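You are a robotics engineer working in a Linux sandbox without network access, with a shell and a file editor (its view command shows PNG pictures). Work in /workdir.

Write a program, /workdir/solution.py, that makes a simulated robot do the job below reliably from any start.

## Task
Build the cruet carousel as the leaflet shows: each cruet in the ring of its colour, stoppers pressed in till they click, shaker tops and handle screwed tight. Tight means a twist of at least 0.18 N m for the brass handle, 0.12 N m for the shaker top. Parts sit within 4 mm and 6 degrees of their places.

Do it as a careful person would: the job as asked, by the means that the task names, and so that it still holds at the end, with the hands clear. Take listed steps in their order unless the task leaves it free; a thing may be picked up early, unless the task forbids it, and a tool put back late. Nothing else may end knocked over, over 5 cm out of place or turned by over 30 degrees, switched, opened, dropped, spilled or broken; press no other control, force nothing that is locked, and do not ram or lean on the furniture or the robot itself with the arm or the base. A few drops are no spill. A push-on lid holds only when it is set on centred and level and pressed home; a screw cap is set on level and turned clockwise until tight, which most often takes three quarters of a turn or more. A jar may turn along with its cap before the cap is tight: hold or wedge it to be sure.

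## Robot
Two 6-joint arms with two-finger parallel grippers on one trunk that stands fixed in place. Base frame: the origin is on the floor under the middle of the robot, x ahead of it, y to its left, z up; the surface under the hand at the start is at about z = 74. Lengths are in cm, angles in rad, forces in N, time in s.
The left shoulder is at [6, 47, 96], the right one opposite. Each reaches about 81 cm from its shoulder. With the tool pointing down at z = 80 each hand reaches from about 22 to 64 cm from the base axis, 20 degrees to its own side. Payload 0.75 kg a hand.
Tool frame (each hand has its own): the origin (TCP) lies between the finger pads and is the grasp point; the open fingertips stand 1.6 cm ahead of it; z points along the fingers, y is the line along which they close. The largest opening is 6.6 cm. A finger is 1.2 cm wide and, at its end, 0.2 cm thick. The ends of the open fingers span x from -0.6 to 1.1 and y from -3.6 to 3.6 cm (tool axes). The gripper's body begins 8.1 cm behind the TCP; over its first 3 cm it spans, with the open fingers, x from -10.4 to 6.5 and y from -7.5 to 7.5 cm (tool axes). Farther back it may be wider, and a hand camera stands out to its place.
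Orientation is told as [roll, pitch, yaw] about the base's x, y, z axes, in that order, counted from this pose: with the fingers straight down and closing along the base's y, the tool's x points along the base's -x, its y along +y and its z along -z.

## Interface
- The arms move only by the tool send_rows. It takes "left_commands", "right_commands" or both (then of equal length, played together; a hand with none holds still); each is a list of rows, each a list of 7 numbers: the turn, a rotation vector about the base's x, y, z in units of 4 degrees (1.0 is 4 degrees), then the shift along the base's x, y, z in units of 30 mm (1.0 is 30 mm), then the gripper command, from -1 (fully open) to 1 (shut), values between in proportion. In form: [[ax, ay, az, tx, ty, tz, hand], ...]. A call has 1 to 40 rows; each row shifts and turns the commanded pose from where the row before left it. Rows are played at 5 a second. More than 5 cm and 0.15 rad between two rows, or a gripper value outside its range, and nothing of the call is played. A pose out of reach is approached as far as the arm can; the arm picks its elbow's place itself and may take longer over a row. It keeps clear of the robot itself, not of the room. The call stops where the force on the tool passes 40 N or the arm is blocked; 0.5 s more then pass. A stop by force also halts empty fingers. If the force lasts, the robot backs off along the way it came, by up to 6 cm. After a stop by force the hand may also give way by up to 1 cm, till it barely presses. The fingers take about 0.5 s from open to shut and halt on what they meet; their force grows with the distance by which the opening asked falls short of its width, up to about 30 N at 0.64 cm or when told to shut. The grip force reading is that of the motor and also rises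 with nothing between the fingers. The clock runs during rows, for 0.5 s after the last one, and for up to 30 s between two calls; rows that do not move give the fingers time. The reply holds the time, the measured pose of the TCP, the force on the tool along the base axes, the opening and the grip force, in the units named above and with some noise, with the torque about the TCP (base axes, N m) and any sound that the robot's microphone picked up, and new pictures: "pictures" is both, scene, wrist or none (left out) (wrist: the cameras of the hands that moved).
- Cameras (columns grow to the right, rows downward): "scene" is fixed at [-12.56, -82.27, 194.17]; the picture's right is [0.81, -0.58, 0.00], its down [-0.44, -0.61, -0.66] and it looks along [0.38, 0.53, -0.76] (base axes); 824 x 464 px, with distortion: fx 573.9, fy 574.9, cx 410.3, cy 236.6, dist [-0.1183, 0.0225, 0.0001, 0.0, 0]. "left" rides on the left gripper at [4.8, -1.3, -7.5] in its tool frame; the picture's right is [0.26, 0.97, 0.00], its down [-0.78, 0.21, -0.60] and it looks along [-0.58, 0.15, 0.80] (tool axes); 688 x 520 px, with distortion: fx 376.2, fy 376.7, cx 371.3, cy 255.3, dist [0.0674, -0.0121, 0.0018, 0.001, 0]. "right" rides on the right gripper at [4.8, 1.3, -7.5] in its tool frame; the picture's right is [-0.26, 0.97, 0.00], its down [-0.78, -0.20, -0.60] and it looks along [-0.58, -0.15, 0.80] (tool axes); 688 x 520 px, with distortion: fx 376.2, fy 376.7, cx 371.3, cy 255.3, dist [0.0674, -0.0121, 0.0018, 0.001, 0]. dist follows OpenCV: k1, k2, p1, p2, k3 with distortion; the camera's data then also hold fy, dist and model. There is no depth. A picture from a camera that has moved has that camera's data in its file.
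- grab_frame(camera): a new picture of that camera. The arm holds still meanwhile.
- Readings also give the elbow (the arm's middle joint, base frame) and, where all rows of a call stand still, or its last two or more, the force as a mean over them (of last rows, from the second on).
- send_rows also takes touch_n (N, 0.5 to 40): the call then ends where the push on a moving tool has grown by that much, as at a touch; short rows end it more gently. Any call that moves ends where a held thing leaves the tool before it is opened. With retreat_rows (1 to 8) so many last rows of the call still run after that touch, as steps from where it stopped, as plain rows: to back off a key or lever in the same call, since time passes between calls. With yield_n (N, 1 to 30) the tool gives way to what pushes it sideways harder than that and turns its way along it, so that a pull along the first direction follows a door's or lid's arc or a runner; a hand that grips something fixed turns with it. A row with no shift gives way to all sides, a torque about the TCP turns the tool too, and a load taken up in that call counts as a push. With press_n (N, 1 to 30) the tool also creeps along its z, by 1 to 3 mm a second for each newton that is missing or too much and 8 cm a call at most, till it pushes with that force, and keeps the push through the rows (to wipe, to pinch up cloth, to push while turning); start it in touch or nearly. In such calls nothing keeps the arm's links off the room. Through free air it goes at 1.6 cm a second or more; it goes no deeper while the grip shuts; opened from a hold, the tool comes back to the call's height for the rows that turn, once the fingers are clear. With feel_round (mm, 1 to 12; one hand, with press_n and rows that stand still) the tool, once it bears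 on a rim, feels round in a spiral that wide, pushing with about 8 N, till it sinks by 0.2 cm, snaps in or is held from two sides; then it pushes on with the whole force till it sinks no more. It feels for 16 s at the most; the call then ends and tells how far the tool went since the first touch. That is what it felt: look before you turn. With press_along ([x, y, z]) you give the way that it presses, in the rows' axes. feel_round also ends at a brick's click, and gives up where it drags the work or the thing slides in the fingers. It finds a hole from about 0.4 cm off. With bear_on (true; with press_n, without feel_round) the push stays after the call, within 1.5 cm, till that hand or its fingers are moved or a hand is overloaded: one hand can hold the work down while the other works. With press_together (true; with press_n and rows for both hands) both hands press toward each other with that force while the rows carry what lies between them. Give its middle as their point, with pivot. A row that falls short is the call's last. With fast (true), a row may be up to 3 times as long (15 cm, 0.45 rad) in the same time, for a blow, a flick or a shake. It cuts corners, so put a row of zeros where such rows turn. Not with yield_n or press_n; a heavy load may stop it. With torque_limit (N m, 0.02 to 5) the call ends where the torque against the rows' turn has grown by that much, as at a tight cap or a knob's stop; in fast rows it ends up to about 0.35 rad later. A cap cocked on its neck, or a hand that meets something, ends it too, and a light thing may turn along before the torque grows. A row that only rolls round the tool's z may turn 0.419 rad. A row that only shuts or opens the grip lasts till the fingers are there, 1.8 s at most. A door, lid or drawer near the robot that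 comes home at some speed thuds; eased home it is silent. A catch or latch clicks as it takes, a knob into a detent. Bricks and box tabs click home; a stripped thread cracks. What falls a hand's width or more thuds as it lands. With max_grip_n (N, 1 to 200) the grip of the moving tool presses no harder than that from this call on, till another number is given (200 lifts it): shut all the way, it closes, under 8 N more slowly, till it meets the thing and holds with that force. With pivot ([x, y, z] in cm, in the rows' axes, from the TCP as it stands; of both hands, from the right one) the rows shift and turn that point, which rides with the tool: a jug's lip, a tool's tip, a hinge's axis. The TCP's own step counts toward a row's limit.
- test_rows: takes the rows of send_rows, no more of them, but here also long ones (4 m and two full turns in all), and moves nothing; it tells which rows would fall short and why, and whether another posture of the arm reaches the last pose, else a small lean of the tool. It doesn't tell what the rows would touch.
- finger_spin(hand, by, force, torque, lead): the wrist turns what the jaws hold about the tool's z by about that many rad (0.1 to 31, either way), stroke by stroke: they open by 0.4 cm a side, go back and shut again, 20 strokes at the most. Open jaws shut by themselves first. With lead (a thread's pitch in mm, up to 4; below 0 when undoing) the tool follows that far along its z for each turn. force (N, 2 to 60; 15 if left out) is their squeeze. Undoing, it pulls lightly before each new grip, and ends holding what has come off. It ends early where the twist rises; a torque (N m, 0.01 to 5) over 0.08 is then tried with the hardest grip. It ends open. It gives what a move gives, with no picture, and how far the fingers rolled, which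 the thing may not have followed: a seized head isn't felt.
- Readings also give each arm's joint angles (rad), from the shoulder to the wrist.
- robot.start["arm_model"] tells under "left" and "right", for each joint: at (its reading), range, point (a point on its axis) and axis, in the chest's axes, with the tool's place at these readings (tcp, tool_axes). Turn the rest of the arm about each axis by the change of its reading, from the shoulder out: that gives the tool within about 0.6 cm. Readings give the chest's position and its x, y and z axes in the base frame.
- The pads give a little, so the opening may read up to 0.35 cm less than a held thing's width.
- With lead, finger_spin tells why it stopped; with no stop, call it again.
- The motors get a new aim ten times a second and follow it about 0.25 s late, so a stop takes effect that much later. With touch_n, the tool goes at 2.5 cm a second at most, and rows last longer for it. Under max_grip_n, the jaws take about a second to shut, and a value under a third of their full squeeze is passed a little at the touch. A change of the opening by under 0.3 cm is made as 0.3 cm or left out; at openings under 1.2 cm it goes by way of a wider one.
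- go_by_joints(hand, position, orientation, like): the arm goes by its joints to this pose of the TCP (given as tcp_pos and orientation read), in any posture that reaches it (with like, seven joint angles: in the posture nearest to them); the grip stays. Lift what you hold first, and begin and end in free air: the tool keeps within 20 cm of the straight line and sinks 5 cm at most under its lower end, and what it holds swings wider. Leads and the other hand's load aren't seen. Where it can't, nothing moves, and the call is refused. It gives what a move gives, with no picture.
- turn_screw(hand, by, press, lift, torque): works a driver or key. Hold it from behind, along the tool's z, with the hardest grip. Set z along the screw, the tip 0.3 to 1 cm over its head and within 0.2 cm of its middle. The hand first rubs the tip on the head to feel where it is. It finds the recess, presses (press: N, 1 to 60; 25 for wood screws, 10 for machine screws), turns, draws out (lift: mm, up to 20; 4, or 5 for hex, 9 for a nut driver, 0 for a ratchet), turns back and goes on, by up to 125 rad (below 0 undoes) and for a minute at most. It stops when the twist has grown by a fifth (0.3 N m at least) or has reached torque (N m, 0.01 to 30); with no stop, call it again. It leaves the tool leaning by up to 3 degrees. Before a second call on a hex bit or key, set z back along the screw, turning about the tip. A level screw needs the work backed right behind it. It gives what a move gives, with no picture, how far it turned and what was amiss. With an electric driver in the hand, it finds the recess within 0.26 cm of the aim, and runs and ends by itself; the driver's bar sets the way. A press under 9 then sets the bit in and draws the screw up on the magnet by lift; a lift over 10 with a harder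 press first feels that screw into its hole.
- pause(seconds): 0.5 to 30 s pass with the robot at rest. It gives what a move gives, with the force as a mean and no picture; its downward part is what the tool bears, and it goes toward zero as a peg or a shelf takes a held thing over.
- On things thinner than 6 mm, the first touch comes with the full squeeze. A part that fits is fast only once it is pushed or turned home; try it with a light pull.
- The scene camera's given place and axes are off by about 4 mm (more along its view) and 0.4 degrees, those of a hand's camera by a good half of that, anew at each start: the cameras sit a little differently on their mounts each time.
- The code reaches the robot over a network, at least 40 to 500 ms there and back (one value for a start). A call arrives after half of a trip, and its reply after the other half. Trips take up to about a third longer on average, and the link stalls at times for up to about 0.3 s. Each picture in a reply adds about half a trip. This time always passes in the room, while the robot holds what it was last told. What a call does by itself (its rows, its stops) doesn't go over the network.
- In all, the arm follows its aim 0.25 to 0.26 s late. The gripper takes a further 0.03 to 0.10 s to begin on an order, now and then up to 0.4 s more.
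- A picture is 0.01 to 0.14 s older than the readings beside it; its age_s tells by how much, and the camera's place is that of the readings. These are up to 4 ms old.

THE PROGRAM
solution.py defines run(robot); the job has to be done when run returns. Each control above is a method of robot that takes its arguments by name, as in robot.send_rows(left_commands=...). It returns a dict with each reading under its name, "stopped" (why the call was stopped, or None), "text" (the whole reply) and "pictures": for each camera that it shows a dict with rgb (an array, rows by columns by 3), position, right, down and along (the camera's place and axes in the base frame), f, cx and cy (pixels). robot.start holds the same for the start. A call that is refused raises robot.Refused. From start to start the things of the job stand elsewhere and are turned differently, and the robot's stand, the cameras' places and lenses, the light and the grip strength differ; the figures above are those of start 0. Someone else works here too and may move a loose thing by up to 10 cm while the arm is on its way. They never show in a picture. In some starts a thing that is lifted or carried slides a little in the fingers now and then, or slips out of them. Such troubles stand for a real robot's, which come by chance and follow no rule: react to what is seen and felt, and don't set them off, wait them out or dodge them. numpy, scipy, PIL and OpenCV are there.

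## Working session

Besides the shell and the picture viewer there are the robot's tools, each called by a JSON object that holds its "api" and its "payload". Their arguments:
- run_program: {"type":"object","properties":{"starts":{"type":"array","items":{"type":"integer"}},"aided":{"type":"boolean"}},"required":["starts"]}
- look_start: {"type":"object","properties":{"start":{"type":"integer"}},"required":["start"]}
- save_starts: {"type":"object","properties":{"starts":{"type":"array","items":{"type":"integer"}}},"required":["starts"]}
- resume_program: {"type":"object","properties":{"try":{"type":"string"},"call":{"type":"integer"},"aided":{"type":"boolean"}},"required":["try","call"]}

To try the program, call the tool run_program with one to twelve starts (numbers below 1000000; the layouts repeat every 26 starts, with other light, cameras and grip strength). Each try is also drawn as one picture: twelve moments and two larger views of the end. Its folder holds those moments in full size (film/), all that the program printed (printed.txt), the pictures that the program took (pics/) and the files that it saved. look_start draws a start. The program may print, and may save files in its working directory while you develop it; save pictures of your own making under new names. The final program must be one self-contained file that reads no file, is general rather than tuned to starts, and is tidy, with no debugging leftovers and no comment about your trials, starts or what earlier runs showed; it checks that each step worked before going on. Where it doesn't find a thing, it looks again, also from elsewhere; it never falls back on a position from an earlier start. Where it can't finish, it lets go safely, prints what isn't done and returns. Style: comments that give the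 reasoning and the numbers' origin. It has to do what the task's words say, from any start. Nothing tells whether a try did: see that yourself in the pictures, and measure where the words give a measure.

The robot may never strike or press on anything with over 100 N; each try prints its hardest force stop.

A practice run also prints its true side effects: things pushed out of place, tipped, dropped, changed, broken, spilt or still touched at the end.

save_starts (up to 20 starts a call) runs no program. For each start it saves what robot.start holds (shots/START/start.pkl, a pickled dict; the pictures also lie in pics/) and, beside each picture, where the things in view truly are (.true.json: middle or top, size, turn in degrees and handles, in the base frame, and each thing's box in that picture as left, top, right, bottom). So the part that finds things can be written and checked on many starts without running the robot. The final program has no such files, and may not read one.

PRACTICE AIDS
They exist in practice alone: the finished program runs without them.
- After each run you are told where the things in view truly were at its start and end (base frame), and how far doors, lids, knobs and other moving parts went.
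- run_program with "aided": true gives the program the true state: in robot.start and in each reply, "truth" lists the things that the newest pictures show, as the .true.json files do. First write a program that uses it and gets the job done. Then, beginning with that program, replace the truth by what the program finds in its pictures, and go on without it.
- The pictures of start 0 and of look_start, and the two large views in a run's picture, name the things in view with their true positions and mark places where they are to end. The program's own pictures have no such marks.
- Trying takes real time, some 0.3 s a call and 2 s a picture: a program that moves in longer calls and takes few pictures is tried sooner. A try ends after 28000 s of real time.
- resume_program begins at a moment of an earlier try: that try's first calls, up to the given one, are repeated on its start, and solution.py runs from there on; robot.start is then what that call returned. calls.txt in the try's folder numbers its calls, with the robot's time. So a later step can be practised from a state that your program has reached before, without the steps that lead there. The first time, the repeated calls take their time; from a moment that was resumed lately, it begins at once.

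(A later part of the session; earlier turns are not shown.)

```bash
cd /workdir; cat src/k_carousel.py src/l_hands.py
```

```text
# Per kind (cm): the height of its seat over its host's underside, the heights over the seat at which
# it can catch on the way down, how high it stays when merely set on, and how well it has to be lined up.
FITS = {
    "cage": (1.55, (7.6, 5.3), 0.0, 0.14),
    "ball": (0.0, (1.0,), 0.0, 0.2),
    "platter": (3.55, (5.6, 3.3), 0.0, 0.14),
    "collar": (6.88, (2.27,), 0.0, 0.09),
    "handle": (7.68, (1.47,), 0.74, 0.09),
    **dict.fromkeys(CRUETS, (1.03, (0.77,), 0.0, 0.14)),
    "lid": (4.12, (0.68,), 0.0, 0.09),
    "stopper": (6.72, (0.9,), 0.1, 0.09),
    "top": (4.66, (1.34,), 0.51, 0.09),
}
SEEN = 0.25  # the share of its edges that a part shows at least in a single close view
HOSTS = {"lid": ("chilli",), "stopper": ("soy", "vinegar"), "top": ("salt", "pepper")}


class Seat:
    """The place of one part on its host."""

    def __init__(self, kind, host, offset):
        height, self.catches, self.proud, self.tolerance = FITS[kind]
        self.host, self.offset = host, offset + UP * height
        # It is pushed a little onto its rest; a ball is dropped, as the fingers reach below its middle.
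        self.lowest = 0.4 if kind == "ball" else self.proud - 0.25
        self.highest = self.proud + 0.3
        self.loose = self.proud > 0  # it has yet to be screwed down or pressed in
        self.turned = 0.0

    def place(self, above=0.0):
        return self.host.pose.apply(self.offset) + UP * above

    def holds(self, thing):
        """Whether a thing sits in it: by the task's 4 mm and 6 degrees, but for a thread not yet screwed down."""
        x, y, z = thing.pose.p - self.place()
        return math.hypot(x, y) < 0.4 and -0.3 < z < self.highest and thing.pose.tilt() < 0.1


class Carousel:
    """The foot and the parts on it. They are taken to spin as one with the rotor: the cage, later the platter."""

    def __init__(self, bench):
        self.bench, self.foot = bench, None
        self.seats = {}
        self.covered = {}  # the same for the parts that the platter hides
        self.rotor = None
        self.rings = None  # the cruet that belongs in each of the platter's rings

    def parts(self):
        return [self.foot, *self.seats]

    def lacks(self, kind):
        """How many parts of a kind are still to be mounted."""
        return COUNTS[kind] - sum(part.kind == kind for part in (*self.covered, *self.seats))

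    def open_seats(self, kind):
        if kind == "ball":
            spots = [(self.rotor, offset) for _, offset in self.rotor.pieces[1:]]
        elif kind in CRUETS:
            spots = [(self.rotor, self.rotor.pieces[1 + self.rings.index(kind)][1])]
        else:
            spots = [(part, np.zeros(3)) for part in self.parts() if part.kind in HOSTS.get(kind, ("foot",))]
        taken = [seat.place() for part, seat in self.seats.items() if part.kind == kind]
        seats = [Seat(kind, *spot) for spot in spots]
        return [seat for seat in seats if all(np.linalg.norm(seat.place() - place) > 1.0 for place in taken)]

    def add(self, thing, seat):
        if thing.kind in DECKS:
            self.covered, self.seats, self.rotor = self.seats, {}, thing
            self.bench.things = [other for other in self.bench.things if other not in self.covered]
            self.foot.pose = Pose(self.foot.pose.p, thing.pose.R)
        self.seats[thing] = seat
        self.arrange()

    def remove(self, thing):
        del self.seats[thing]
        if thing is self.rotor:
            self.covered, self.seats, self.rotor = {}, self.covered, next(iter(self.covered), None)
            self.bench.things += self.seats

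    def takes(self, views, thing, seat):
        """Counts a part as mounted if the views show the carousel with the part in its seat."""
        before = self.foot.pose
        self.add(thing, seat)
        if not (self.see(views) and self.measure(views, thing, seat) and seat.holds(thing)):
            self.remove(thing)
            self.foot.pose = before
        self.arrange()
        return thing in self.seats

    def arrange(self, spin=0.0):
        """Stands the foot level on the table, spun on by an angle, and puts each part at its seat."""
        x, y, _ = self.foot.pose.p
        R = turn(UP * (math.atan2(self.foot.pose.R[1, 0], self.foot.pose.R[0, 0]) + spin))
        self.foot.pose = Pose([x, y, TABLE], R)
        for thing, seat in self.seats.items():
            thing.pose = Pose(seat.place(seat.proud), R)

    def find_spin(self, views, reach):
        """Spins it by up to reach to where it matches best; in sectors, as outlines change with the spin."""
        trials, fine = [], np.outer(np.arange(-13, 14) * 0.008, [0, 0, 0, 0, 0, 1])
        for sector in np.arange(-round(reach / 0.2), round(reach / 0.2) + 1) * 0.2:
            self.arrange(sector)
            twist, score = best_twist(self.parts(), fine, views, self.bench.things)
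            trials.append((score - 0.03 * abs(sector), sector + twist[5]))
            self.arrange(-sector)
        self.arrange(max(trials)[1])

    def see(self, views):
        """Finds its place, close to where it was, and its spin; tells whether it shows there."""
        before = self.foot.pose
        for reach in (0.0, 2.5):
            if self.match(views, reach) > SEEN:
                return True
            self.foot.pose = before
            self.arrange()
            for view in views:
                view.update()
        return False

    def match(self, views, reach):
        """Fits it to the views, after a search within reach; returns the share of its edges that show."""
        self.arrange()
        parts, things = self.parts(), self.bench.things
        if reach:  # by the discs' rims alone, which look the same at any spin
            rims = [Thing(part.kind, part.pose, rims_only=True) for part in parts if part.kind in DECKS]
            shift = best_twist(rims, shift_grid(X_AXIS, Y_AXIS, reach, 0.1), views, things)[0]
            self.foot.pose = self.foot.pose.moved(shift)
        if self.rotor:
            self.find_spin(views, math.pi / (len(self.rotor.pieces) - 1))
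        # Play in the wrist puts each view off by up to 6 mm of its own.
        self.arrange()
        shifts = [best_twist(parts, shift_grid(X_AXIS, Y_AXIS, 0.72, 0.08), [view], things)[0][:3] for view in views]
        for view, shift in zip(views, shifts):
            view.shift(shifts[0] - shift)
        self.foot.pose = self.foot.pose.shifted(shifts[0])
        self.find_spin(views, 0.0)
        if self.rings:
            self.count_rings(views)
        return fit([(parts, (0.2, 0.2, 0.05, 0.01, 0.01, 0.02))], views, things, (4, 3, 2), True)[self.rotor or self.foot]

    def measure(self, views, thing, seat):
        """Finds a part that should be at its seat, by itself; tells whether it shows there."""
        things = self.bench.things
        thing.pose = Pose(seat.place(seat.proud), turn(UP * math.atan2(thing.pose.R[1, 0], thing.pose.R[0, 0])))
        if thing.kind == "ball":
            return fit([([thing], (0.1, 0.1, 0, 0, 0, 0))], views, things, (5, 3, 2, 2), True)[thing] > SEEN
        if thing.kind in DECKS:
            find_spin(thing, views)
        rises = np.arange(-0.1, seat.catches[-1] + 0.3, 0.04) - seat.proud
        scan([thing], np.outer(rises, [0, 0, 1, 0, 0, 0]), views, things)
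        share = fit([([thing], (0.15, 0.15, 0.15, 0.03, 0.03, 0.03))], views, things, (5, 3, 2, 2), True)[thing]
        # The rims of an empty seat can pass for those of its part, so they must not show themselves.
        return share > max(SEEN, showing_through(thing, seat.host, views, things) + 0.12)

    def ring_gaps(self, views, kinds):
        """For each ring, how unlike each of these cruets its colour is; zeros for one that does not show."""
        colours = [self.rotor.colours(views, self.bench.things, piece) for piece in range(1, 6)]
        return np.array([[colour_gap(own, kind) if len(own) > 8 else 0.0 for kind in kinds] for own in colours])

    def read_rings(self, views):
        """Gives each ring the cruet of its colour."""
        gaps = self.ring_gaps(views, CRUETS)
        rings, cruets = linear_sum_assignment(gaps)
        if not (gaps.any(axis=1) & (gaps[rings, cruets] < 0.8)).all():
            raise Trouble("the rings' colours are unclear")
        self.rings = [CRUETS[k] for k in cruets]

    def count_rings(self, views):
        """Edges tell the spin only up to a fifth of a turn; the rings' colours tell the rest."""
        gaps = self.ring_gaps(views, self.rings)
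        costs = [np.trace(np.roll(gaps, -fifths, axis=0)) for fifths in range(5)]
        if min(costs) < costs[0] - 0.8:
            self.arrange(np.argmin(costs) * 2 * math.pi / 5)

    def spin_to_face(self, point, arm):
        """The spin that brings a point on the rotor nearest to an arm."""
        x, y, _ = point - self.foot.pose.p
        return wrap(arm.bearing(self.foot.pose.p) + math.pi - math.atan2(y, x))


def slides(tool, part, reach, swing):
    """The twists by which a part can have slid between the pads: along them, and about the line between them."""
    spins = np.outer(np.arange(-round(swing / 0.08), round(swing / 0.08) + 1) * 0.08, tool.R[:, 1])
    shifts = shift_grid(tool.R[:, 0], tool.R[:, 2], reach, max(0.07, reach / 10))
    return np.concatenate([shifts + np.r_[np.cross(spin, part.pose.p - tool.p), spin] for spin in spins])


def swung(pose, centre, angle):
    """A pose turned about the upright line through centre."""
    R = turn(UP * angle)
    return Pose(centre - R @ centre, R) @ pose


class Hands:
    """Taking parts, and putting them down or into their seats."""

    def __init__(self, robot):
        self.bench = Bench(Link(robot))
        self.scout, self.carousel = Scout(self.bench), Carousel(self.bench)

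    def over(self, arm, goal):
        """A pose for the empty hand well above another."""
        top = self.bench.clear_above(arm, goal)
        return arm.within_reach(top.shifted(UP * max(0.0, OVER_TRAYS - top.p[2])))

    def sight(self, thing, views):
        """Finds a loose part close to where it was."""
        things = self.bench.things
        if thing.kind != "ball":
            scan([thing], shift_grid(X_AXIS, Y_AXIS, 0.6, 0.08), views, things)
        if len(thing.pieces) > 1:
            find_spin(thing, views)
        if fit([([thing], (0.25, 0.25, 0, 0, 0, 0.08))], views, things)[thing] < SEEN:
            self.scout.miss(thing)
            raise Trouble("the %s is not where it was" % thing.kind)

    def see_carousel(self, views):
        if not self.carousel.see(views):
            raise Trouble("the carousel is not where it was")

    def close_on(self, arm, kind, goal, force):
        """Lowers the open hand onto a part and grips it.

        It comes down in stages that each make up for the last one's miss: some parts offer only 7 mm to grip.
        """
        for pose in (arm.within_reach(self.bench.clear_above(arm, goal)), goal.shifted(UP * 0.5)):
            if arm.pose().p[2] > pose.p[2]:
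                if arm.lower(pose, pace=1.5, touch_n=20) or arm.pose().p[2] > pose.p[2] + 1.0:
                    raise Trouble("the hand met something on its way down to the %s" % kind)
        for _ in range(2):
            if arm.pose().p[2] > goal.p[2] + 0.15:
                arm.lower(goal, pace=0.3)
        arm.shut(force)
        if abs(arm.width - GRIPS[kind][0] + 0.15) > 0.4:  # the pads give by up to 3.5 mm
            raise Trouble("the fingers missed the %s" % kind)

    def pick(self, thing, plan):
        arm, bench, goal = plan.arm, self.bench, plan.take @ plan.grip
        # The camera looks ahead of the fingers, so a hand that leans outward has the part below its picture.
        blind = self.over(arm, goal).local(thing.middle())[0] > 2.5
        if blind:
            self.sight(thing, bench.view_of(thing.middle(), 23.0))
        bench.make_way(arm, thing.middle())
        arm.ask_opening(open_for(thing.kind))
        bench.travel(arm, self.over(arm, goal))
        if not blind:
            self.sight(thing, [arm.look()])
        frame = min(frames_of(thing), key=lambda f: np.linalg.norm(f.R - plan.take.R))
        try:
            self.close_on(arm, thing.kind, frame @ plan.grip, 20 if thing.kind == "ball" else 30)  # a ball can squirt out
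        except Trouble:
            self.scout.miss(thing)
            raise
        arm.held, arm.hold = thing, arm.pose().inverse() @ thing.pose
        arm.hold.p[1] -= arm.hold.apply(UP * GRIPS[thing.kind][2])[1]  # the fingers have centred it
        bench.rise(arm)

    def let_go(self, arm):
        """Opens the fingers to where they have most room, lest one of them drags the part along, and lifts the hand."""
        arm.relax()
        pose = arm.pose()
        if arm.held:
            arm.held.pose, arm.held = arm.held_pose(), None
        if arm.grip == 1.0:
            posts = self.bench.posts()
            posts = posts[posts[:, 3] > pose.apply(UP * TIP_Z)[2] + 0.3]
            widths = np.minimum(arm.opening + RELEASE * np.array([1.0, 1.4, 1.9, 2.4]), FULL_OPENING)
            arm.set_opening(max(widths, key=lambda width: gap(pose.apply(finger_points(width)), posts)))
        self.bench.rise(arm)

    def look(self, arm, host=None):
        """Measures how the part lies in the hand and, in the same pictures, where its host is.

        Tells whether the part shows in the hand about as it was taken.
        """
        views, things, part = self.bench.views(arm), self.bench.things, arm.held
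        loose = [([part], (0.1, 0.1, 0.1, 0.03, 0.03, 0.03))]
        if host:
            self.see_carousel(views)
            loose.append((self.carousel.parts(), (0.05, 0.05, 0.03, 0.003, 0.003, 0.01)))
            if host.kind in CRUETS:  # it has 1.3 mm of play in its ring
                scan([host], shift_grid(X_AXIS, Y_AXIS, 0.22, 0.05), views, things)
                loose.append(([host], (0.08, 0.08, 0.03, 0.005, 0.005, 0)))
        tool, trials = views[0].tool, []
        # If it shows poorly, it may have slid in the fingers; but a wide search also finds more by chance.
        for reach, swing, chance in ((0.4, 0.0, 0.0), (1.2, 0.5, 0.04)):
            part.pose = tool @ arm.hold
            if part.kind != "ball":
                scan([part], slides(tool, part, reach, swing), views, things)
            share = fit(loose, views, things, (4, 3, 2, 2), True)[part]
            trials.append((share - chance, tool.inverse() @ part.pose))
            if share > LIKELY:
                break
        share, hold = max(trials, key=lambda trial: trial[0])
        if share > SEEN:
            arm.hold = hold
        return share > SEEN

    def passes(self, arm, seat, R, catch, aside):
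        """Pushes the part 5 mm past a height at which it could catch; tells whether it went."""
        arm.push(arm.holding_at(seat.place(catch - 0.5) + aside, R), pace=0.5)
        x, y, z = arm.held_pose().p - seat.place()
        return z < catch - 0.17 and math.hypot(x, y) < 0.5

    def insert(self, arm, seat, R):
        """Brings the held part into its seat, with the hand's axes near R."""
        bench, entry = self.bench, seat.catches[0]
        near = arm.holding_at(seat.place(entry + 2.5), R)
        bench.watch(arm, seat.place(entry), [near.shifted(-UP * 2.0), near.shifted(UP * 4.0)])
        top = arm.within_reach(bench.clear_above(arm, near))
        bench.travel(arm, top)
        if top.p[2] > near.p[2] + 0.6:  # the way down passes close by other parts
            self.look(arm, seat.host)
        for attempt in range(7):
            arm.approach(arm.holding_at(seat.place(entry + 1.0), R), pace=1.5)
            if not self.look(arm, seat.host):
                raise Trouble("the %s does not lie in the hand as it should" % arm.held.kind)
            # After two failures the pictures may be off by a millimetre: try all round.
            aside = heading(2.4 * attempt) * (0.12 if attempt > 1 else 0.0)
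            arm.line_up(arm.holding_at(seat.place(entry + 0.35) + aside, R), seat.tolerance)
            if all(self.passes(arm, seat, R, catch, aside) for catch in seat.catches):
                arm.push(arm.holding_at(seat.place(seat.lowest) + aside, R), pace=0.6)
                return
        raise Trouble("the %s does not go in" % arm.held.kind)

    def mount(self, thing, seat, plan):
        """Takes a part to its seat, and makes sure that it stays there."""
        arm = plan.arm
        self.pick(thing, plan)
        self.bench.link.clicked = False
        self.insert(arm, seat, (plan.put @ plan.grip).R)
        self.let_go(arm)
        if not self.carousel.takes(self.bench.views(arm), thing, seat):
            self.scout.miss(thing)
            raise Trouble("the %s does not show in its seat" % thing.kind)

    def free_spots(self, thing):
        """The roomiest places on the trays for a part, preferring those near it and near a shoulder."""
        bench = self.bench
        grid = np.array([(x, y, 0.0) for x in np.arange(-14, 15.0) for y in np.arange(-13, 14.0)])
        spots = np.concatenate([tray.pose.apply(grid) for tray in bench.trays])
        spots[:, 2] = TRAY
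        posts = bench.posts(thing)
        posts = posts[posts[:, 3] > TRAY + 0.2]
        room = (np.linalg.norm(spots[:, None, :2] - posts[:, :2], axis=2) - posts[:, 2]).min(axis=1) - thing.size
        far = np.min([arm.distance(spots) for arm in bench.arms], axis=0)
        merit = np.minimum(room, 4.0) - 0.04 * thing.away(spots) - 0.1 * np.abs(far - 46.0) - 100.0 * (room < 0.3)
        best = []
        while len(best) < 3 and (not best or merit.max() > -50.0):
            best.append(spots[merit.argmax()])
            merit[np.linalg.norm(spots - best[-1], axis=1) < 4.0] = -math.inf
        return best

    def put_down(self, arm, frame, R):
        """Sets the held part down in a frame, with the hand's axes near R."""
        bench, thing, axis = self.bench, arm.held, frame.R[:, 2]
        bench.make_way(arm, frame.p)
        bench.observer = None
        bench.travel(arm, arm.within_reach(bench.clear_above(arm, arm.holding_at(frame.p, R, axis), 2.0)))
        known = self.look(arm)
        arm.approach(arm.holding_at(frame.p + UP * 0.6, R, axis), pace=1.2)
        arm.push(arm.holding_at(frame.p - UP * 0.2, R, axis), pace=0.3)
        self.let_go(arm)
        thing.pose = Pose([*thing.pose.p[:2], frame.p[2]], frame.R)
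        if not known:  # a search will tell which way up it is
            self.scout.miss(thing)

    def put_back(self, arm):
        """Returns the held part to a tray, the way up that it is."""
        thing = arm.held
        self.bench.rise(arm)
        thing.pose = arm.held_pose()
        rest = min(rests(thing.kind), key=lambda r: abs(r.tilt() - thing.pose.tilt()))
        frames = [resting(thing.kind, rest, spot, k * math.pi / 12) for spot in self.free_spots(thing) for k in range(24)]
        x, y, _ = thing.pose.R[:, 2]
        grip = Pose(thing.pose.p, turn(UP * math.atan2(y, x)) @ rest.R).inverse() @ arm.pose()
        _, frame = best_stance(arm, frames, grip, arm.opening + RELEASE, self.bench.posts(), None, 3.0)
        if frame is None:
            raise Trouble("there is no place for the %s" % thing.kind)
        self.put_down(arm, frame, (frame @ grip).R)

    def set_up(self, thing):
        """Moves a part one step nearer to standing upright in a roomy place.

        One that is upside down, or lies where the hand can't raise it, is first laid down crosswise to
        the arm: there the wrist can lean either way.
        """
        bench, spots, now = self.bench, self.free_spots(thing), thing.pose
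        stood = [frame for spot in spots for frame in frames_at(spot)]
        plan = Plan() if thing.inverted() else bench.plan(thing, stood, 3.0)
        for spot, yaw in itertools.product(spots, (1.8, -1.8, 1.2, -1.2, 2.4, -2.4)):
            if plan.sound() or thing.upright():
                break
            bearing = min(bench.arms, key=lambda arm: arm.distance(spot)).bearing(spot)
            laid = thing.pose = resting(thing.kind, rests(thing.kind)[1], spot, bearing + yaw)
            raisable, thing.pose = bench.plan(thing, stood, 3.0).sound(), now
            if raisable:
                plan = bench.plan(thing, frames_at(laid.p, laid.R[:, 2]), 3.0)
        if not plan.sound():
            raise Trouble("there is no clear grip for the %s" % thing.kind)
        self.pick(thing, plan)
        self.put_down(plan.arm, plan.put, (plan.put @ plan.grip).R)
```

```bash
cd /workdir; cat src/m_turn.py src/z_run.py src/e_parts.py
```

```text
STEP = 0.07  # rad between the poses of a turning hand; two of them fit into a row


class Stroke:
    """One grip's worth of turning: the hand's pose at its start, and the angle about centre that it can go."""

    def __init__(self, merit=-math.inf, arm=None, thing=None, start=None, centre=None, angle=0.0):
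        self.merit, self.arm, self.thing = merit, arm, thing
        self.start, self.centre, self.angle = start, centre, angle

    def poses(self):
        return [swung(self.start, self.centre, a) for a in np.linspace(0, self.angle, round(abs(self.angle) / STEP) + 1)]


class Wrench:
    """Turns a gripped part clockwise and feels when it is tight.

    A thread runs free, is stiff for its last 30 degrees or so, and then stops dead.
    """

    # Per kind: the pitch (cm); the angle (rad) that surely runs free, a little less than the thread's
    # length gives; the twist that the task asks for (N m); and the push (N) while it runs free, and at
    # least and at most after that. A shaker would spin along in its ring, but the push wedges it there,
    # by some 0.011 N m for each newton; beyond 24 N the pads slide.
    THREADS = {"handle": (0.14, 26.0, 0.18, 2.0, 2.0, 2.0), "top": (0.35, 8.8, 0.12, 10.0, 18.0, 24.0)}
    FRICTION = 0.06  # what the wrist reads while a thread runs free (N m), give or take 0.04

    def __init__(self, kind, seat):
        self.pitch, self.free, self.twist, self.light, self.push, self.hardest = self.THREADS[kind]
        self.seat = seat
        self.stiff = 0.0  # the angle turned at more than the twist asked for

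    def felt(self, arm):
        """The twist about the upright, from the last joint alone: the others' friction is far larger."""
        axis = arm.read_pose().R[:, 2]
        return float(np.dot(arm.reading("ft_torque"), axis) / axis[2]) - self.FRICTION

    def turn(self, arm, poses):
        """Goes through the poses of a stroke, or till the part is tight."""
        seat, top, done, count = self.seat, arm.pose().p[2], 0, 1
        poses = [Pose([*pose.p[:2], top - self.pitch * STEP * k / (2 * math.pi)], pose.R) for k, pose in enumerate(poses)]
        if seat.turned < self.free:
            done = min(len(poses) - 1, math.ceil((self.free - seat.turned) / STEP))
            seat.turned += STEP * done
            if arm.bear(poses[done % 2:done + 1:2], -UP * self.light, torque_limit=0.3):
                seat.turned = self.free
                return
        # Fingers that lose their hold on the knurl's flats close a little.
        while done < len(poses) - 1 and seat.loose and arm.opening > arm.width - 0.15:
            if arm.bear(poses[done + count:done:-2][::-1], -UP * self.push):
                return
            done, seat.turned, twist = done + count, seat.turned + STEP * count, self.felt(arm)
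            self.stiff += STEP * (twist > self.twist)
            seat.loose = self.stiff < 0.55 and twist < 0.34
            if 0.05 < twist < self.twist + 0.03:  # the shaker may be slipping
                self.push = min(self.push + 1.0, self.hardest)
            count = 1 if twist > 0.05 or self.stiff else min(6, len(poses) - 1 - done)


class Turner(Hands):
    """Work on parts that are mounted: dragging, turning, screwing and pressing."""

    def hover_over(self, arm, thing, poses, opening):
        """Takes a hand to above the first of the poses at a mounted part; returns how far a new look shifts the part."""
        before = thing.pose.p
        self.bench.watch(arm, thing.middle(), poses[::8] + poses[-1:])
        arm.ask_opening(opening)
        self.bench.travel(arm, self.over(arm, poses[0]))
        views = self.bench.views(arm)
        self.see_carousel(views)
        seat = self.carousel.seats.get(thing)
        if seat and seat.loose:
            if self.carousel.measure(views, thing, seat) and seat.holds(thing):
                seat.proud = max(0.0, thing.pose.p[2] - seat.place()[2])
            else:  # the hand may hide it; if it has gone, the fingers will tell
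                self.carousel.arrange()
        return thing.pose.p - before

    def drag(self, place):
        """Slides the bare foot over the table by its spindle."""
        foot = self.carousel.foot
        plan = self.bench.plan(foot, frames_at(place), 6.0)
        if not plan.sound():
            raise Trouble("the foot is out of reach")
        arm, start, end = plan.arm, plan.take @ plan.grip, plan.put @ plan.grip
        shift = self.hover_over(arm, foot, [start, end], open_for("foot"))
        self.close_on(arm, "foot", start.shifted(shift), 30)
        hold = arm.pose().inverse() @ foot.pose
        way = [arm.chain.true_pose(q) for q in arm.way(arm.joints(), arm.must_reach(end), 0.7)]
        arm.bear(way, 7.0 * unit(end.p - start.p))  # the foot's friction, by how far the soft arm trails without this
        foot.pose.p = (arm.pose() @ hold).p
        self.carousel.arrange()
        self.let_go(arm)

    def spin_stroke(self, angle):
        """The best grip, on the rotor's hub or on a cruet, for spinning the rotor by as much of angle as can be."""
        bench, centre, best = self.bench, self.carousel.foot.pose.p, Stroke()
        angles = np.linspace(0, angle, round(abs(angle) / 0.1) + 1)
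        for thing in [part for part in self.carousel.seats if part is self.carousel.rotor or part.kind in CRUETS]:
            posts, own = bench.posts(thing), thing.posts()
            for lean, arm in itertools.product((0.0, 0.15, 0.3, 0.45, 0.6), bench.arms):
                grip = grip_pose(thing.kind, lean)
                for start in [frame @ grip for frame in frames_at(thing.pose.p)]:
                    poses = list(itertools.takewhile(lambda pose: arm.reach_left(pose.shifted(UP * 4.0)) > 0.3,
                                                     (swung(start, centre, a) for a in angles)))
                    merit = abs(angles[len(poses) - 1]) - 1.5 * lean if poses else -math.inf
                    if merit > best.merit + 0.01 and arm.turns_through(poses):
                        clear = hand_gap(start, open_for(thing.kind), posts, own)
                        merit += min(0.0, 3.0 * (clear - 0.7))
                        if merit > best.merit and clear > 0.4:
                            best = Stroke(merit, arm, thing, start, centre, angles[len(poses) - 1])
        return best

    def bring_round(self, seat, arm):
        """Spins the rotor till a seat faces an arm."""
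        for _ in range(5):
            angle = self.carousel.spin_to_face(seat.place(), arm)
            stroke = self.spin_stroke(angle) if abs(angle) > 0.5 else Stroke()
            if abs(stroke.angle) < 0.25:
                return
            shift = self.hover_over(stroke.arm, stroke.thing, stroke.poses(), open_for(stroke.thing.kind))
            # A little higher than for lifting: fingertips that bear on the cage would brake it.
            stroke.start, stroke.centre = stroke.start.shifted(shift + UP * 0.1), self.carousel.foot.pose.p
            self.close_on(stroke.arm, stroke.thing.kind, stroke.start, 30)
            stroke.arm.follow(stroke.poses())
            self.carousel.arrange(stroke.angle)
            self.let_go(stroke.arm)
            self.see_carousel(self.bench.views(stroke.arm))

    def screw_stroke(self, thing):
        """The longest clockwise stroke with the least lean."""
        bench, best = self.bench, Stroke()
        posts, own, opening = bench.posts(thing), thing.posts(), GRIPS[thing.kind][0] + RELEASE
        for lean, arm in itertools.product((0.0, 0.1, 0.2, 0.3, 0.45, 0.6), bench.arms):
            grip = grip_pose(thing.kind, lean, 0.05)  # on the wrist's own axis, which then does nearly all the turning
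            yaws = arm.bearing(thing.pose.p) - np.arange(-26, 27) * 0.1
            poses = [Pose(thing.pose.p, turn(UP * yaw)) @ grip for yaw in yaws]
            free = [arm.reach_left(pose.shifted(UP * 2.0)) > 0.3 and arm.joints_for(pose) is not None
                    and hand_gap(pose, opening, posts, own) > 0.4 for pose in poses]
            for ok, run in itertools.groupby(zip(free, poses), lambda pair: pair[0]):
                run = [pose for _, pose in run]
                angle = 0.1 * (len(run) - 1)
                merit = min(angle, 3.0) + 0.02 * angle - 3.0 * lean + 0.02 * min(arm.reach_left(run[0]), 5.0)
                if ok and angle > 0.45 and merit > best.merit:
                    best = Stroke(merit, arm, thing, run[0], thing.pose.p, -angle)
        return best

    def screw(self, thing):
        """Turns a part down its thread, stroke by stroke, till it is tight."""
        seat = self.carousel.seats[thing]
        wrench, limit = Wrench(thing.kind, seat), seat.turned + 2.0 * Wrench.THREADS[thing.kind][1]
        if thing.kind == "top" and self.screw_stroke(thing).merit < 2.0:
            self.bring_round(seat, min(self.bench.arms, key=lambda a: a.distance(self.carousel.foot.pose.p)))
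        while seat.loose:
            stroke = self.screw_stroke(thing)
            if stroke.arm is None:
                raise Trouble("there is no room to turn the %s" % thing.kind)
            if seat.turned > limit:
                raise Trouble("the %s turns without getting tight" % thing.kind)
            poses = stroke.poses()
            shift = self.hover_over(stroke.arm, thing, poses, GRIPS[thing.kind][0] + RELEASE)
            poses = [pose.shifted(shift) for pose in poses]
            self.close_on(stroke.arm, thing.kind, poses[0], 200)
            wrench.turn(stroke.arm, poses)
            self.let_go(stroke.arm)
        seat.proud = 0.0

    def press(self, thing):
        """Presses a stopper in with the tips of the shut fingers, harder and harder till it clicks."""
        bench, link, best = self.bench, self.bench.link, (-math.inf, None, None)
        for lean, arm in itertools.product((0.0, 0.15, 0.3, 0.45, 0.6), bench.arms):
            R = attitude(0.0, lean)  # a leaning tip bears on its corner
            grip = Pose(UP * thing.height - R @ [PAD_X + min(3.0 * lean, 0.6), 0.0, TIP_Z], R)
            merit, frame = best_stance(arm, frames_at(thing.pose.p), grip, 0.0, bench.posts(thing), None, 3.0)
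            if merit - lean > best[0]:
                best = (merit - lean, arm, frame @ grip)
        _, arm, goal = best
        if arm and not link.clicked:  # it may have clicked as it was set in
            goal = goal.shifted(self.hover_over(arm, thing, [goal], 4.0))
            arm.shut(30)
            arm.line_up(goal.shifted(UP * 0.4), 0.15)
            for force in (10.0, 15.0, 20.0, 25.0):
                if link.clicked or arm.bear([goal], -UP * force):
                    break
            arm.relax()
            bench.rise(arm)
        if not link.clicked:
            raise Trouble("the stopper has not clicked")
        seat = self.carousel.seats[thing]
        link.clicked, seat.loose, seat.proud = False, False, 0.0


# The leaflet's order, after the foot; within a group any order will do.
ORDER = (("cage",), ("ball",), ("platter",), ("collar",), ("handle",), CRUETS, ("lid",), ("stopper",), ("top",))
PATIENCE = 10  # tries without progress, after which the job is given up


class Job(Turner):
    """The leaflet's steps. What is done next follows from what is seen to be done, so trouble only sets it back."""

    def __init__(self, robot):
        super().__init__(robot)
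        self.foot_placed = False
        self.checked = True

    def unmounted(self, kind):
        return [thing for thing in self.bench.things if thing.kind == kind and thing not in self.carousel.seats]

    def missing(self, kinds):
        """A kind for each part of these kinds that is neither mounted nor known to lie somewhere."""
        return [kind for kind in kinds for _ in range(self.carousel.lacks(kind) - len(self.unmounted(kind)))]

    def due(self):
        """The kinds of the parts that may be mounted next."""
        groups = ([kind for kind in kinds if self.carousel.lacks(kind)] for kinds in ORDER)
        return next(filter(None, groups), [])

    def find_parts(self):
        self.scout.take_stock()
        self.carousel.foot, = self.unmounted("foot")
        self.scout.find(self.missing(COUNTS))

    def place_foot(self):
        """Draws the foot to where both arms can work on it, clear of the trays and of what lies about."""
        bench, foot = self.bench, self.carousel.foot
        # The table ends 3.6 cm before the trays, and the arms' plate needs some distance.
        front = max(33.0, min(tray.border(1.0)[0][:, 0].min() for tray in bench.trays) + 5.5)
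        places = np.array([(x, y, TABLE) for x in np.arange(front, 64.0, 0.5) for y in np.arange(-20.0, 20.0, 0.5)])
        ways = foot.pose.p + np.linspace(0.3, 1.0, 4)[:, None, None] * (places - foot.pose.p)
        rooms = [tray.outside(ways) - 0.3 for tray in bench.trays]
        rooms += [thing.away(ways) - thing.radius - 1.0 for thing in bench.things if thing is not foot]
        room = np.min(rooms, axis=(0, 1)) - foot.radius

        def cost(points):
            left, right = (arm.distance(points) for arm in bench.arms)
            # The right arm has most to do; and whichever is nearer should reach the handle without a lean.
            return np.maximum(left, right + 1.0) + 0.3 * np.maximum(np.minimum(left, right), 54.0)

        costs = cost(places) + 0.1 * foot.away(places) + 5.0 * np.maximum(1.5 - room, 0.0)
        if costs.min() < cost(foot.pose.p) - 2.0:
            self.drag(places[costs.argmin()])
            self.checked = False
        self.foot_placed = True

    def best_plan(self, thing, seat):
        return self.bench.plan(thing, frames_at(seat.place(max(seat.lowest, 0.0))), seat.catches[0] + 2.5)

    def fit_one(self):
        """Mounts whichever of the parts that are due is easiest just now, or sets one up for that."""
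        carousel, kinds = self.carousel, self.due()
        self.scout.find(self.missing(kinds))
        things = sorted((thing for kind in kinds for thing in self.unmounted(kind)), key=lambda t: -t.away(carousel.foot.pose.p))
        if not things:
            raise Trouble("a %s can't be found" % kinds[0])
        things = [thing for thing in things if thing.away(carousel.foot.pose.p) < 10.0] or things  # it may block a seat
        nearest = {thing.kind: thing for thing in things if thing.upright()}
        if not nearest:
            return self.set_up(things[-1])
        options = [(self.best_plan(thing, seat), thing, seat) for kind, thing in nearest.items() for seat in carousel.open_seats(kind)]
        plan, thing, seat = max(options, key=lambda option: option[0].merit)
        if carousel.foot.away(seat.place()) > 1.0:
            # Spin the rotor first where that makes the work a good deal easier.
            arm = plan.arm or min(self.bench.arms, key=lambda a: a.distance(thing.middle()))
            angle = carousel.spin_to_face(seat.place(), arm)
            carousel.arrange(angle)
            gain = self.best_plan(thing, seat).merit - max(plan.merit, -10.0)
            carousel.arrange(-angle)
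            if gain > 0.35:
                self.bring_round(seat, arm)
                plan = self.best_plan(thing, seat)
        if not plan.sound():
            return self.set_up(thing)
        self.mount(thing, seat, plan)
        self.checked = self.due() != ["platter"]  # a last look at the balls before it covers them

    def fasten(self):
        thing = next(thing for thing, seat in self.carousel.seats.items() if seat.loose)
        if thing.kind == "stopper":
            self.press(thing)
        else:
            self.screw(thing)
            self.checked = False

    def shows(self, views):
        """Whether the views show the carousel. A platter that has gone missing may have slid down the spindle."""
        for seat in self.carousel.open_seats("platter") if "platter" in self.missing(self.due()) else ():
            platter = Thing("platter", Pose(seat.place()))
            if self.carousel.takes(views, platter, seat):
                self.bench.things.append(platter)
        return self.carousel.see(views)

    def overview(self):
        """Pictures of the carousel from three sides. If it has been moved, it is searched for."""
        carousel, scout = self.carousel, self.scout
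        views = scout.views_around(carousel.foot.pose.p, [(0, 0)] * 3, 30.0)
        if self.shows(views):
            return views
        disc, before = carousel.rotor or carousel.foot, carousel.foot.pose
        for chart in scout.searches(before.p):
            for trial in candidates(chart, disc.kind, Pose(UP * disc.pose.p[2]), scout.free(chart, 5.0, *carousel.parts()), 1):
                carousel.foot.pose = Pose(trial.pose.p, before.R)
                carousel.arrange()
                views = scout.views_around(trial.pose.p, [(0, 0)] * 3, 30.0)
                if self.shows(views):
                    self.foot_placed = bool(carousel.seats)
                    return views
        carousel.foot.pose = before
        carousel.arrange()
        raise Trouble("the carousel can't be found")

    def review(self):
        """Looks the carousel over, and brings the notes on what is mounted up to date."""
        carousel, views = self.carousel, self.overview()
        if carousel.rotor and carousel.rotor.kind == "platter" and not carousel.rings:
            carousel.read_rings(views)
        hosts = [seat.host for seat in carousel.seats.values()]
        for thing, seat in list(carousel.seats.items()):
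            if seat.turned and not seat.loose:  # a third of a centimetre is more than the pictures err by
                seat.loose = carousel.measure(views, thing, seat) and thing.pose.p[2] > seat.place()[2] + 0.33
            trapped = (thing is carousel.rotor or thing in hosts or seat.turned > math.pi
                       or (thing.kind == "collar" and not carousel.lacks("handle"))
                       or (thing.kind == "stopper" and not seat.loose))
            if not (trapped or (carousel.measure(views, thing, seat) and seat.holds(thing))):
                del carousel.seats[thing]
                self.scout.miss(thing)
        # A part that has gone missing may lie in its seat, or askew on it.
        for kind in set(self.missing(self.due())):
            for seat in carousel.open_seats(kind):
                thing = Thing(kind, Pose(seat.place()))
                if self.missing([kind]) and carousel.measure(views, thing, seat) and self.scout.looks_right(thing, views):
                    self.bench.things.append(thing)
                    if seat.holds(thing):
                        carousel.add(thing, seat)
        carousel.arrange()

    def free_hand(self, arm):
        """Sets down what a hand holds, or notes what it has lost, and lifts it clear."""
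        if arm.held and arm.has_lost():
            arm.held.pose = arm.held_pose()
            self.scout.miss(arm.held)
            arm.held = None
        if arm.held:
            self.put_back(arm)
        else:
            self.let_go(arm)

    def steps_left(self):
        """What is still to be done, in order, as (words, action)."""
        carousel = self.carousel
        steps = [("find the parts", self.find_parts)] * (carousel.foot is None)
        steps += [("place the foot", self.place_foot)] * (not self.foot_placed)
        steps += [("fasten the " + thing.kind, self.fasten) for thing, seat in carousel.seats.items() if seat.loose]
        steps += [("mount a " + kind, self.fit_one) for kinds in ORDER for kind in kinds for _ in range(carousel.lacks(kind))]
        return steps

    def advance(self):
        """After trouble, or work that may have shifted something, it looks the carousel over; else it does a step."""
        if self.checked:
            return self.steps_left()[0][1]()
        for arm in self.bench.arms:
            self.free_hand(arm)
        if self.carousel.foot:
            self.review()
        self.checked = True

    def work(self):
        fewest, idle = math.inf, 0
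        while (self.steps_left() or not self.checked) and idle < 2 * PATIENCE:
            try:
                self.advance()
            except Trouble as trouble:
                print("Looking again, since %s." % trouble)
                self.checked = False
            left = len(self.steps_left())
            fewest, idle = min(fewest, left), 0 if left < fewest else idle + 1

    def clear_hand(self, arm):
        """Leaves a hand empty and away from the work, whatever has happened."""
        try:
            self.free_hand(arm)
        except Trouble:  # then its load is lowered right here, till it rests on something
            pose = arm.pose()
            arm.push(pose.shifted(UP * (TRAY + TIP_Z - pose.p[2])), touch_n=12)
            self.let_go(arm)
        self.bench.park(arm)


def run(robot):
    job = Job(robot)
    job.work()
    for arm in job.bench.arms:
        try:
            job.clear_hand(arm)
        except Trouble as trouble:
            print("The %s hand stays where it is, since %s." % (arm.side, trouble))
    left = [words for words, _ in job.steps_left()] + ["check the result"] * (not job.checked)
    print("Not done: %s." % "; ".join(left) if left else "The carousel is built.")


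TABLE = 74.0  # from the robot's description
TRAY = 74.5  # the trays' floors are 5 mm thick
POCKET_CIRCLE, RING_CIRCLE = 4.6, 6.8


def _one(*args, **kwargs):
    return [(Shape(*args, **kwargs), np.zeros(3))]


def _around(shape, radius, count):
    return [(shape, radius * heading(2 * math.pi * k / count)) for k in range(count)]


# The kit's parts (cm), measured by fitting these sections to close views from several sides.
_SHAKER = _one([(0, 0), (1.82, 0), (2.0, 0.25), (2.0, 4.23), (1.4, 4.66), (1.4, 6.0), (1.03, 6.0), (1.03, 4.6),
                (0, 4.6)], rims=[1, 3, 4, 5, 6])
_BOTTLE = _one([(0, 0), (1.8, 0), (2.0, 0.27), (1.98, 4.88), (1.08, 6.27), (1.08, 7.62), (0.65, 7.62), (0.65, 6.2),
                (0, 6.2)], rims=[1, 4, 5, 6])
KINDS = {
    "foot": _one([(0, 0), (8.5, 0), (8.5, 1.0), (8.02, 1.55), (5.32, 1.55), (3.89, 1.55), (0.6, 1.55), (0.6, 6.7),
                  (0.5, 6.88), (0.4, 6.88), (0.4, 9.0), (0.28, 9.15), (0, 9.15)], rims=[1, 2, 3, 4, 5, 6, 8, 11]),
    "cage": _one([(0.65, 0), (6.1, 0), (6.1, 1.0), (1.4, 1.0), (1.4, 1.87), (0.65, 1.87)])
    + _around(Shape([(1.06, 0), (1.2, 0), (1.2, 1.0), (1.06, 1.0)], rims=[3], limbs=False, solid=False),
              POCKET_CIRCLE, 6),
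    "ball": [(Sphere(1.0), np.zeros(3))],
    "platter": _one([(0.65, 0), (9.8, 0), (9.8, 0.87), (9.65, 1.0), (1.69, 1.0), (1.69, 3.22), (0.68, 3.22)],
                    rims=[1, 2, 4, 5, 6])
    + _around(Shape([(0, 1.0), (2.42, 1.0), (2.42, 1.8), (2.32, 1.8), (2.13, 1.58), (2.13, 1.03), (0, 1.03)],
                    rims=[1, 2, 4, 5]), RING_CIRCLE, 5),
    "collar": _one([(0.45, 0), (1.4, 0), (1.4, 0.8), (0.52, 0.8)]),
    "handle": _one([(0, 0), (1.26, 0), (1.26, 1.59), (0.55, 2.09), (0.55, 4.3), (1.27, 4.61), (1.27, 5.81),
                    (0.78, 6.33), (0, 6.33)]),
    "pepper": _SHAKER,
    "salt": _SHAKER,
    "chilli": _one([(0, 0), (1.85, 0), (2.0, 0.22), (2.0, 4.8), (1.64, 4.8), (1.64, 0.8), (0, 0.8)], rims=[1, 3, 4]),
    "vinegar": _BOTTLE,
    "soy": _BOTTLE,
    "lid": _one([(0, 0), (1.5, 0), (1.5, 0.68), (2.0, 0.68), (2.0, 0.98), (0.69, 1.42), (0.69, 2.58), (0.5, 2.8),
                 (0, 2.8)]),
    "stopper": _one([(0, 0), (0.5, 0), (0.63, 0.15), (0.63, 0.9), (1.1, 0.9), (1.1, 2.2), (0.8, 2.58), (0, 2.58)],
                    rims=[1, 4, 6]),
    "top": _one([(1.43, 0), (1.66, 0), (1.66, 1.56), (0, 1.56), (0, 1.38), (1.43, 1.38)]),
}

COUNTS = {**dict.fromkeys(KINDS, 1), "ball": 6, "stopper": 2, "top": 2}
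CRUETS = ("soy", "vinegar", "chilli", "salt", "pepper")

# Colours as shares of white. A cruet's is the mean of its own and that of its ring, which is lit from above.
COLOURS = {"soy": (0.15, 0.15, 0.14), "vinegar": (0.5, 0.16, 0.13), "chilli": (0.24, 0.41, 0.3),
           "salt": (0.68, 0.68, 0.66), "pepper": (0.17, 0.25, 0.4), "lid": (0.3, 0.5, 0.36),
           "handle": (0.4, 0.27, 0.06), "collar": (0.55, 0.42, 0.11), "stopper": (0.72, 0.7, 0.66),
           "top": (0.55, 0.55, 0.53), "ball": (0.42, 0.38, 0.32)}


def colour_gap(colours, kind):
    """How unlike a kind the median of some colours is: by hue, and less by brightness, which shade changes."""
    r, g, b = np.log((np.median(colours, axis=0) + 0.03) / (np.array(COLOURS[kind]) + 0.03))
    return math.hypot(r - g, b - g, 0.5 * g)
```

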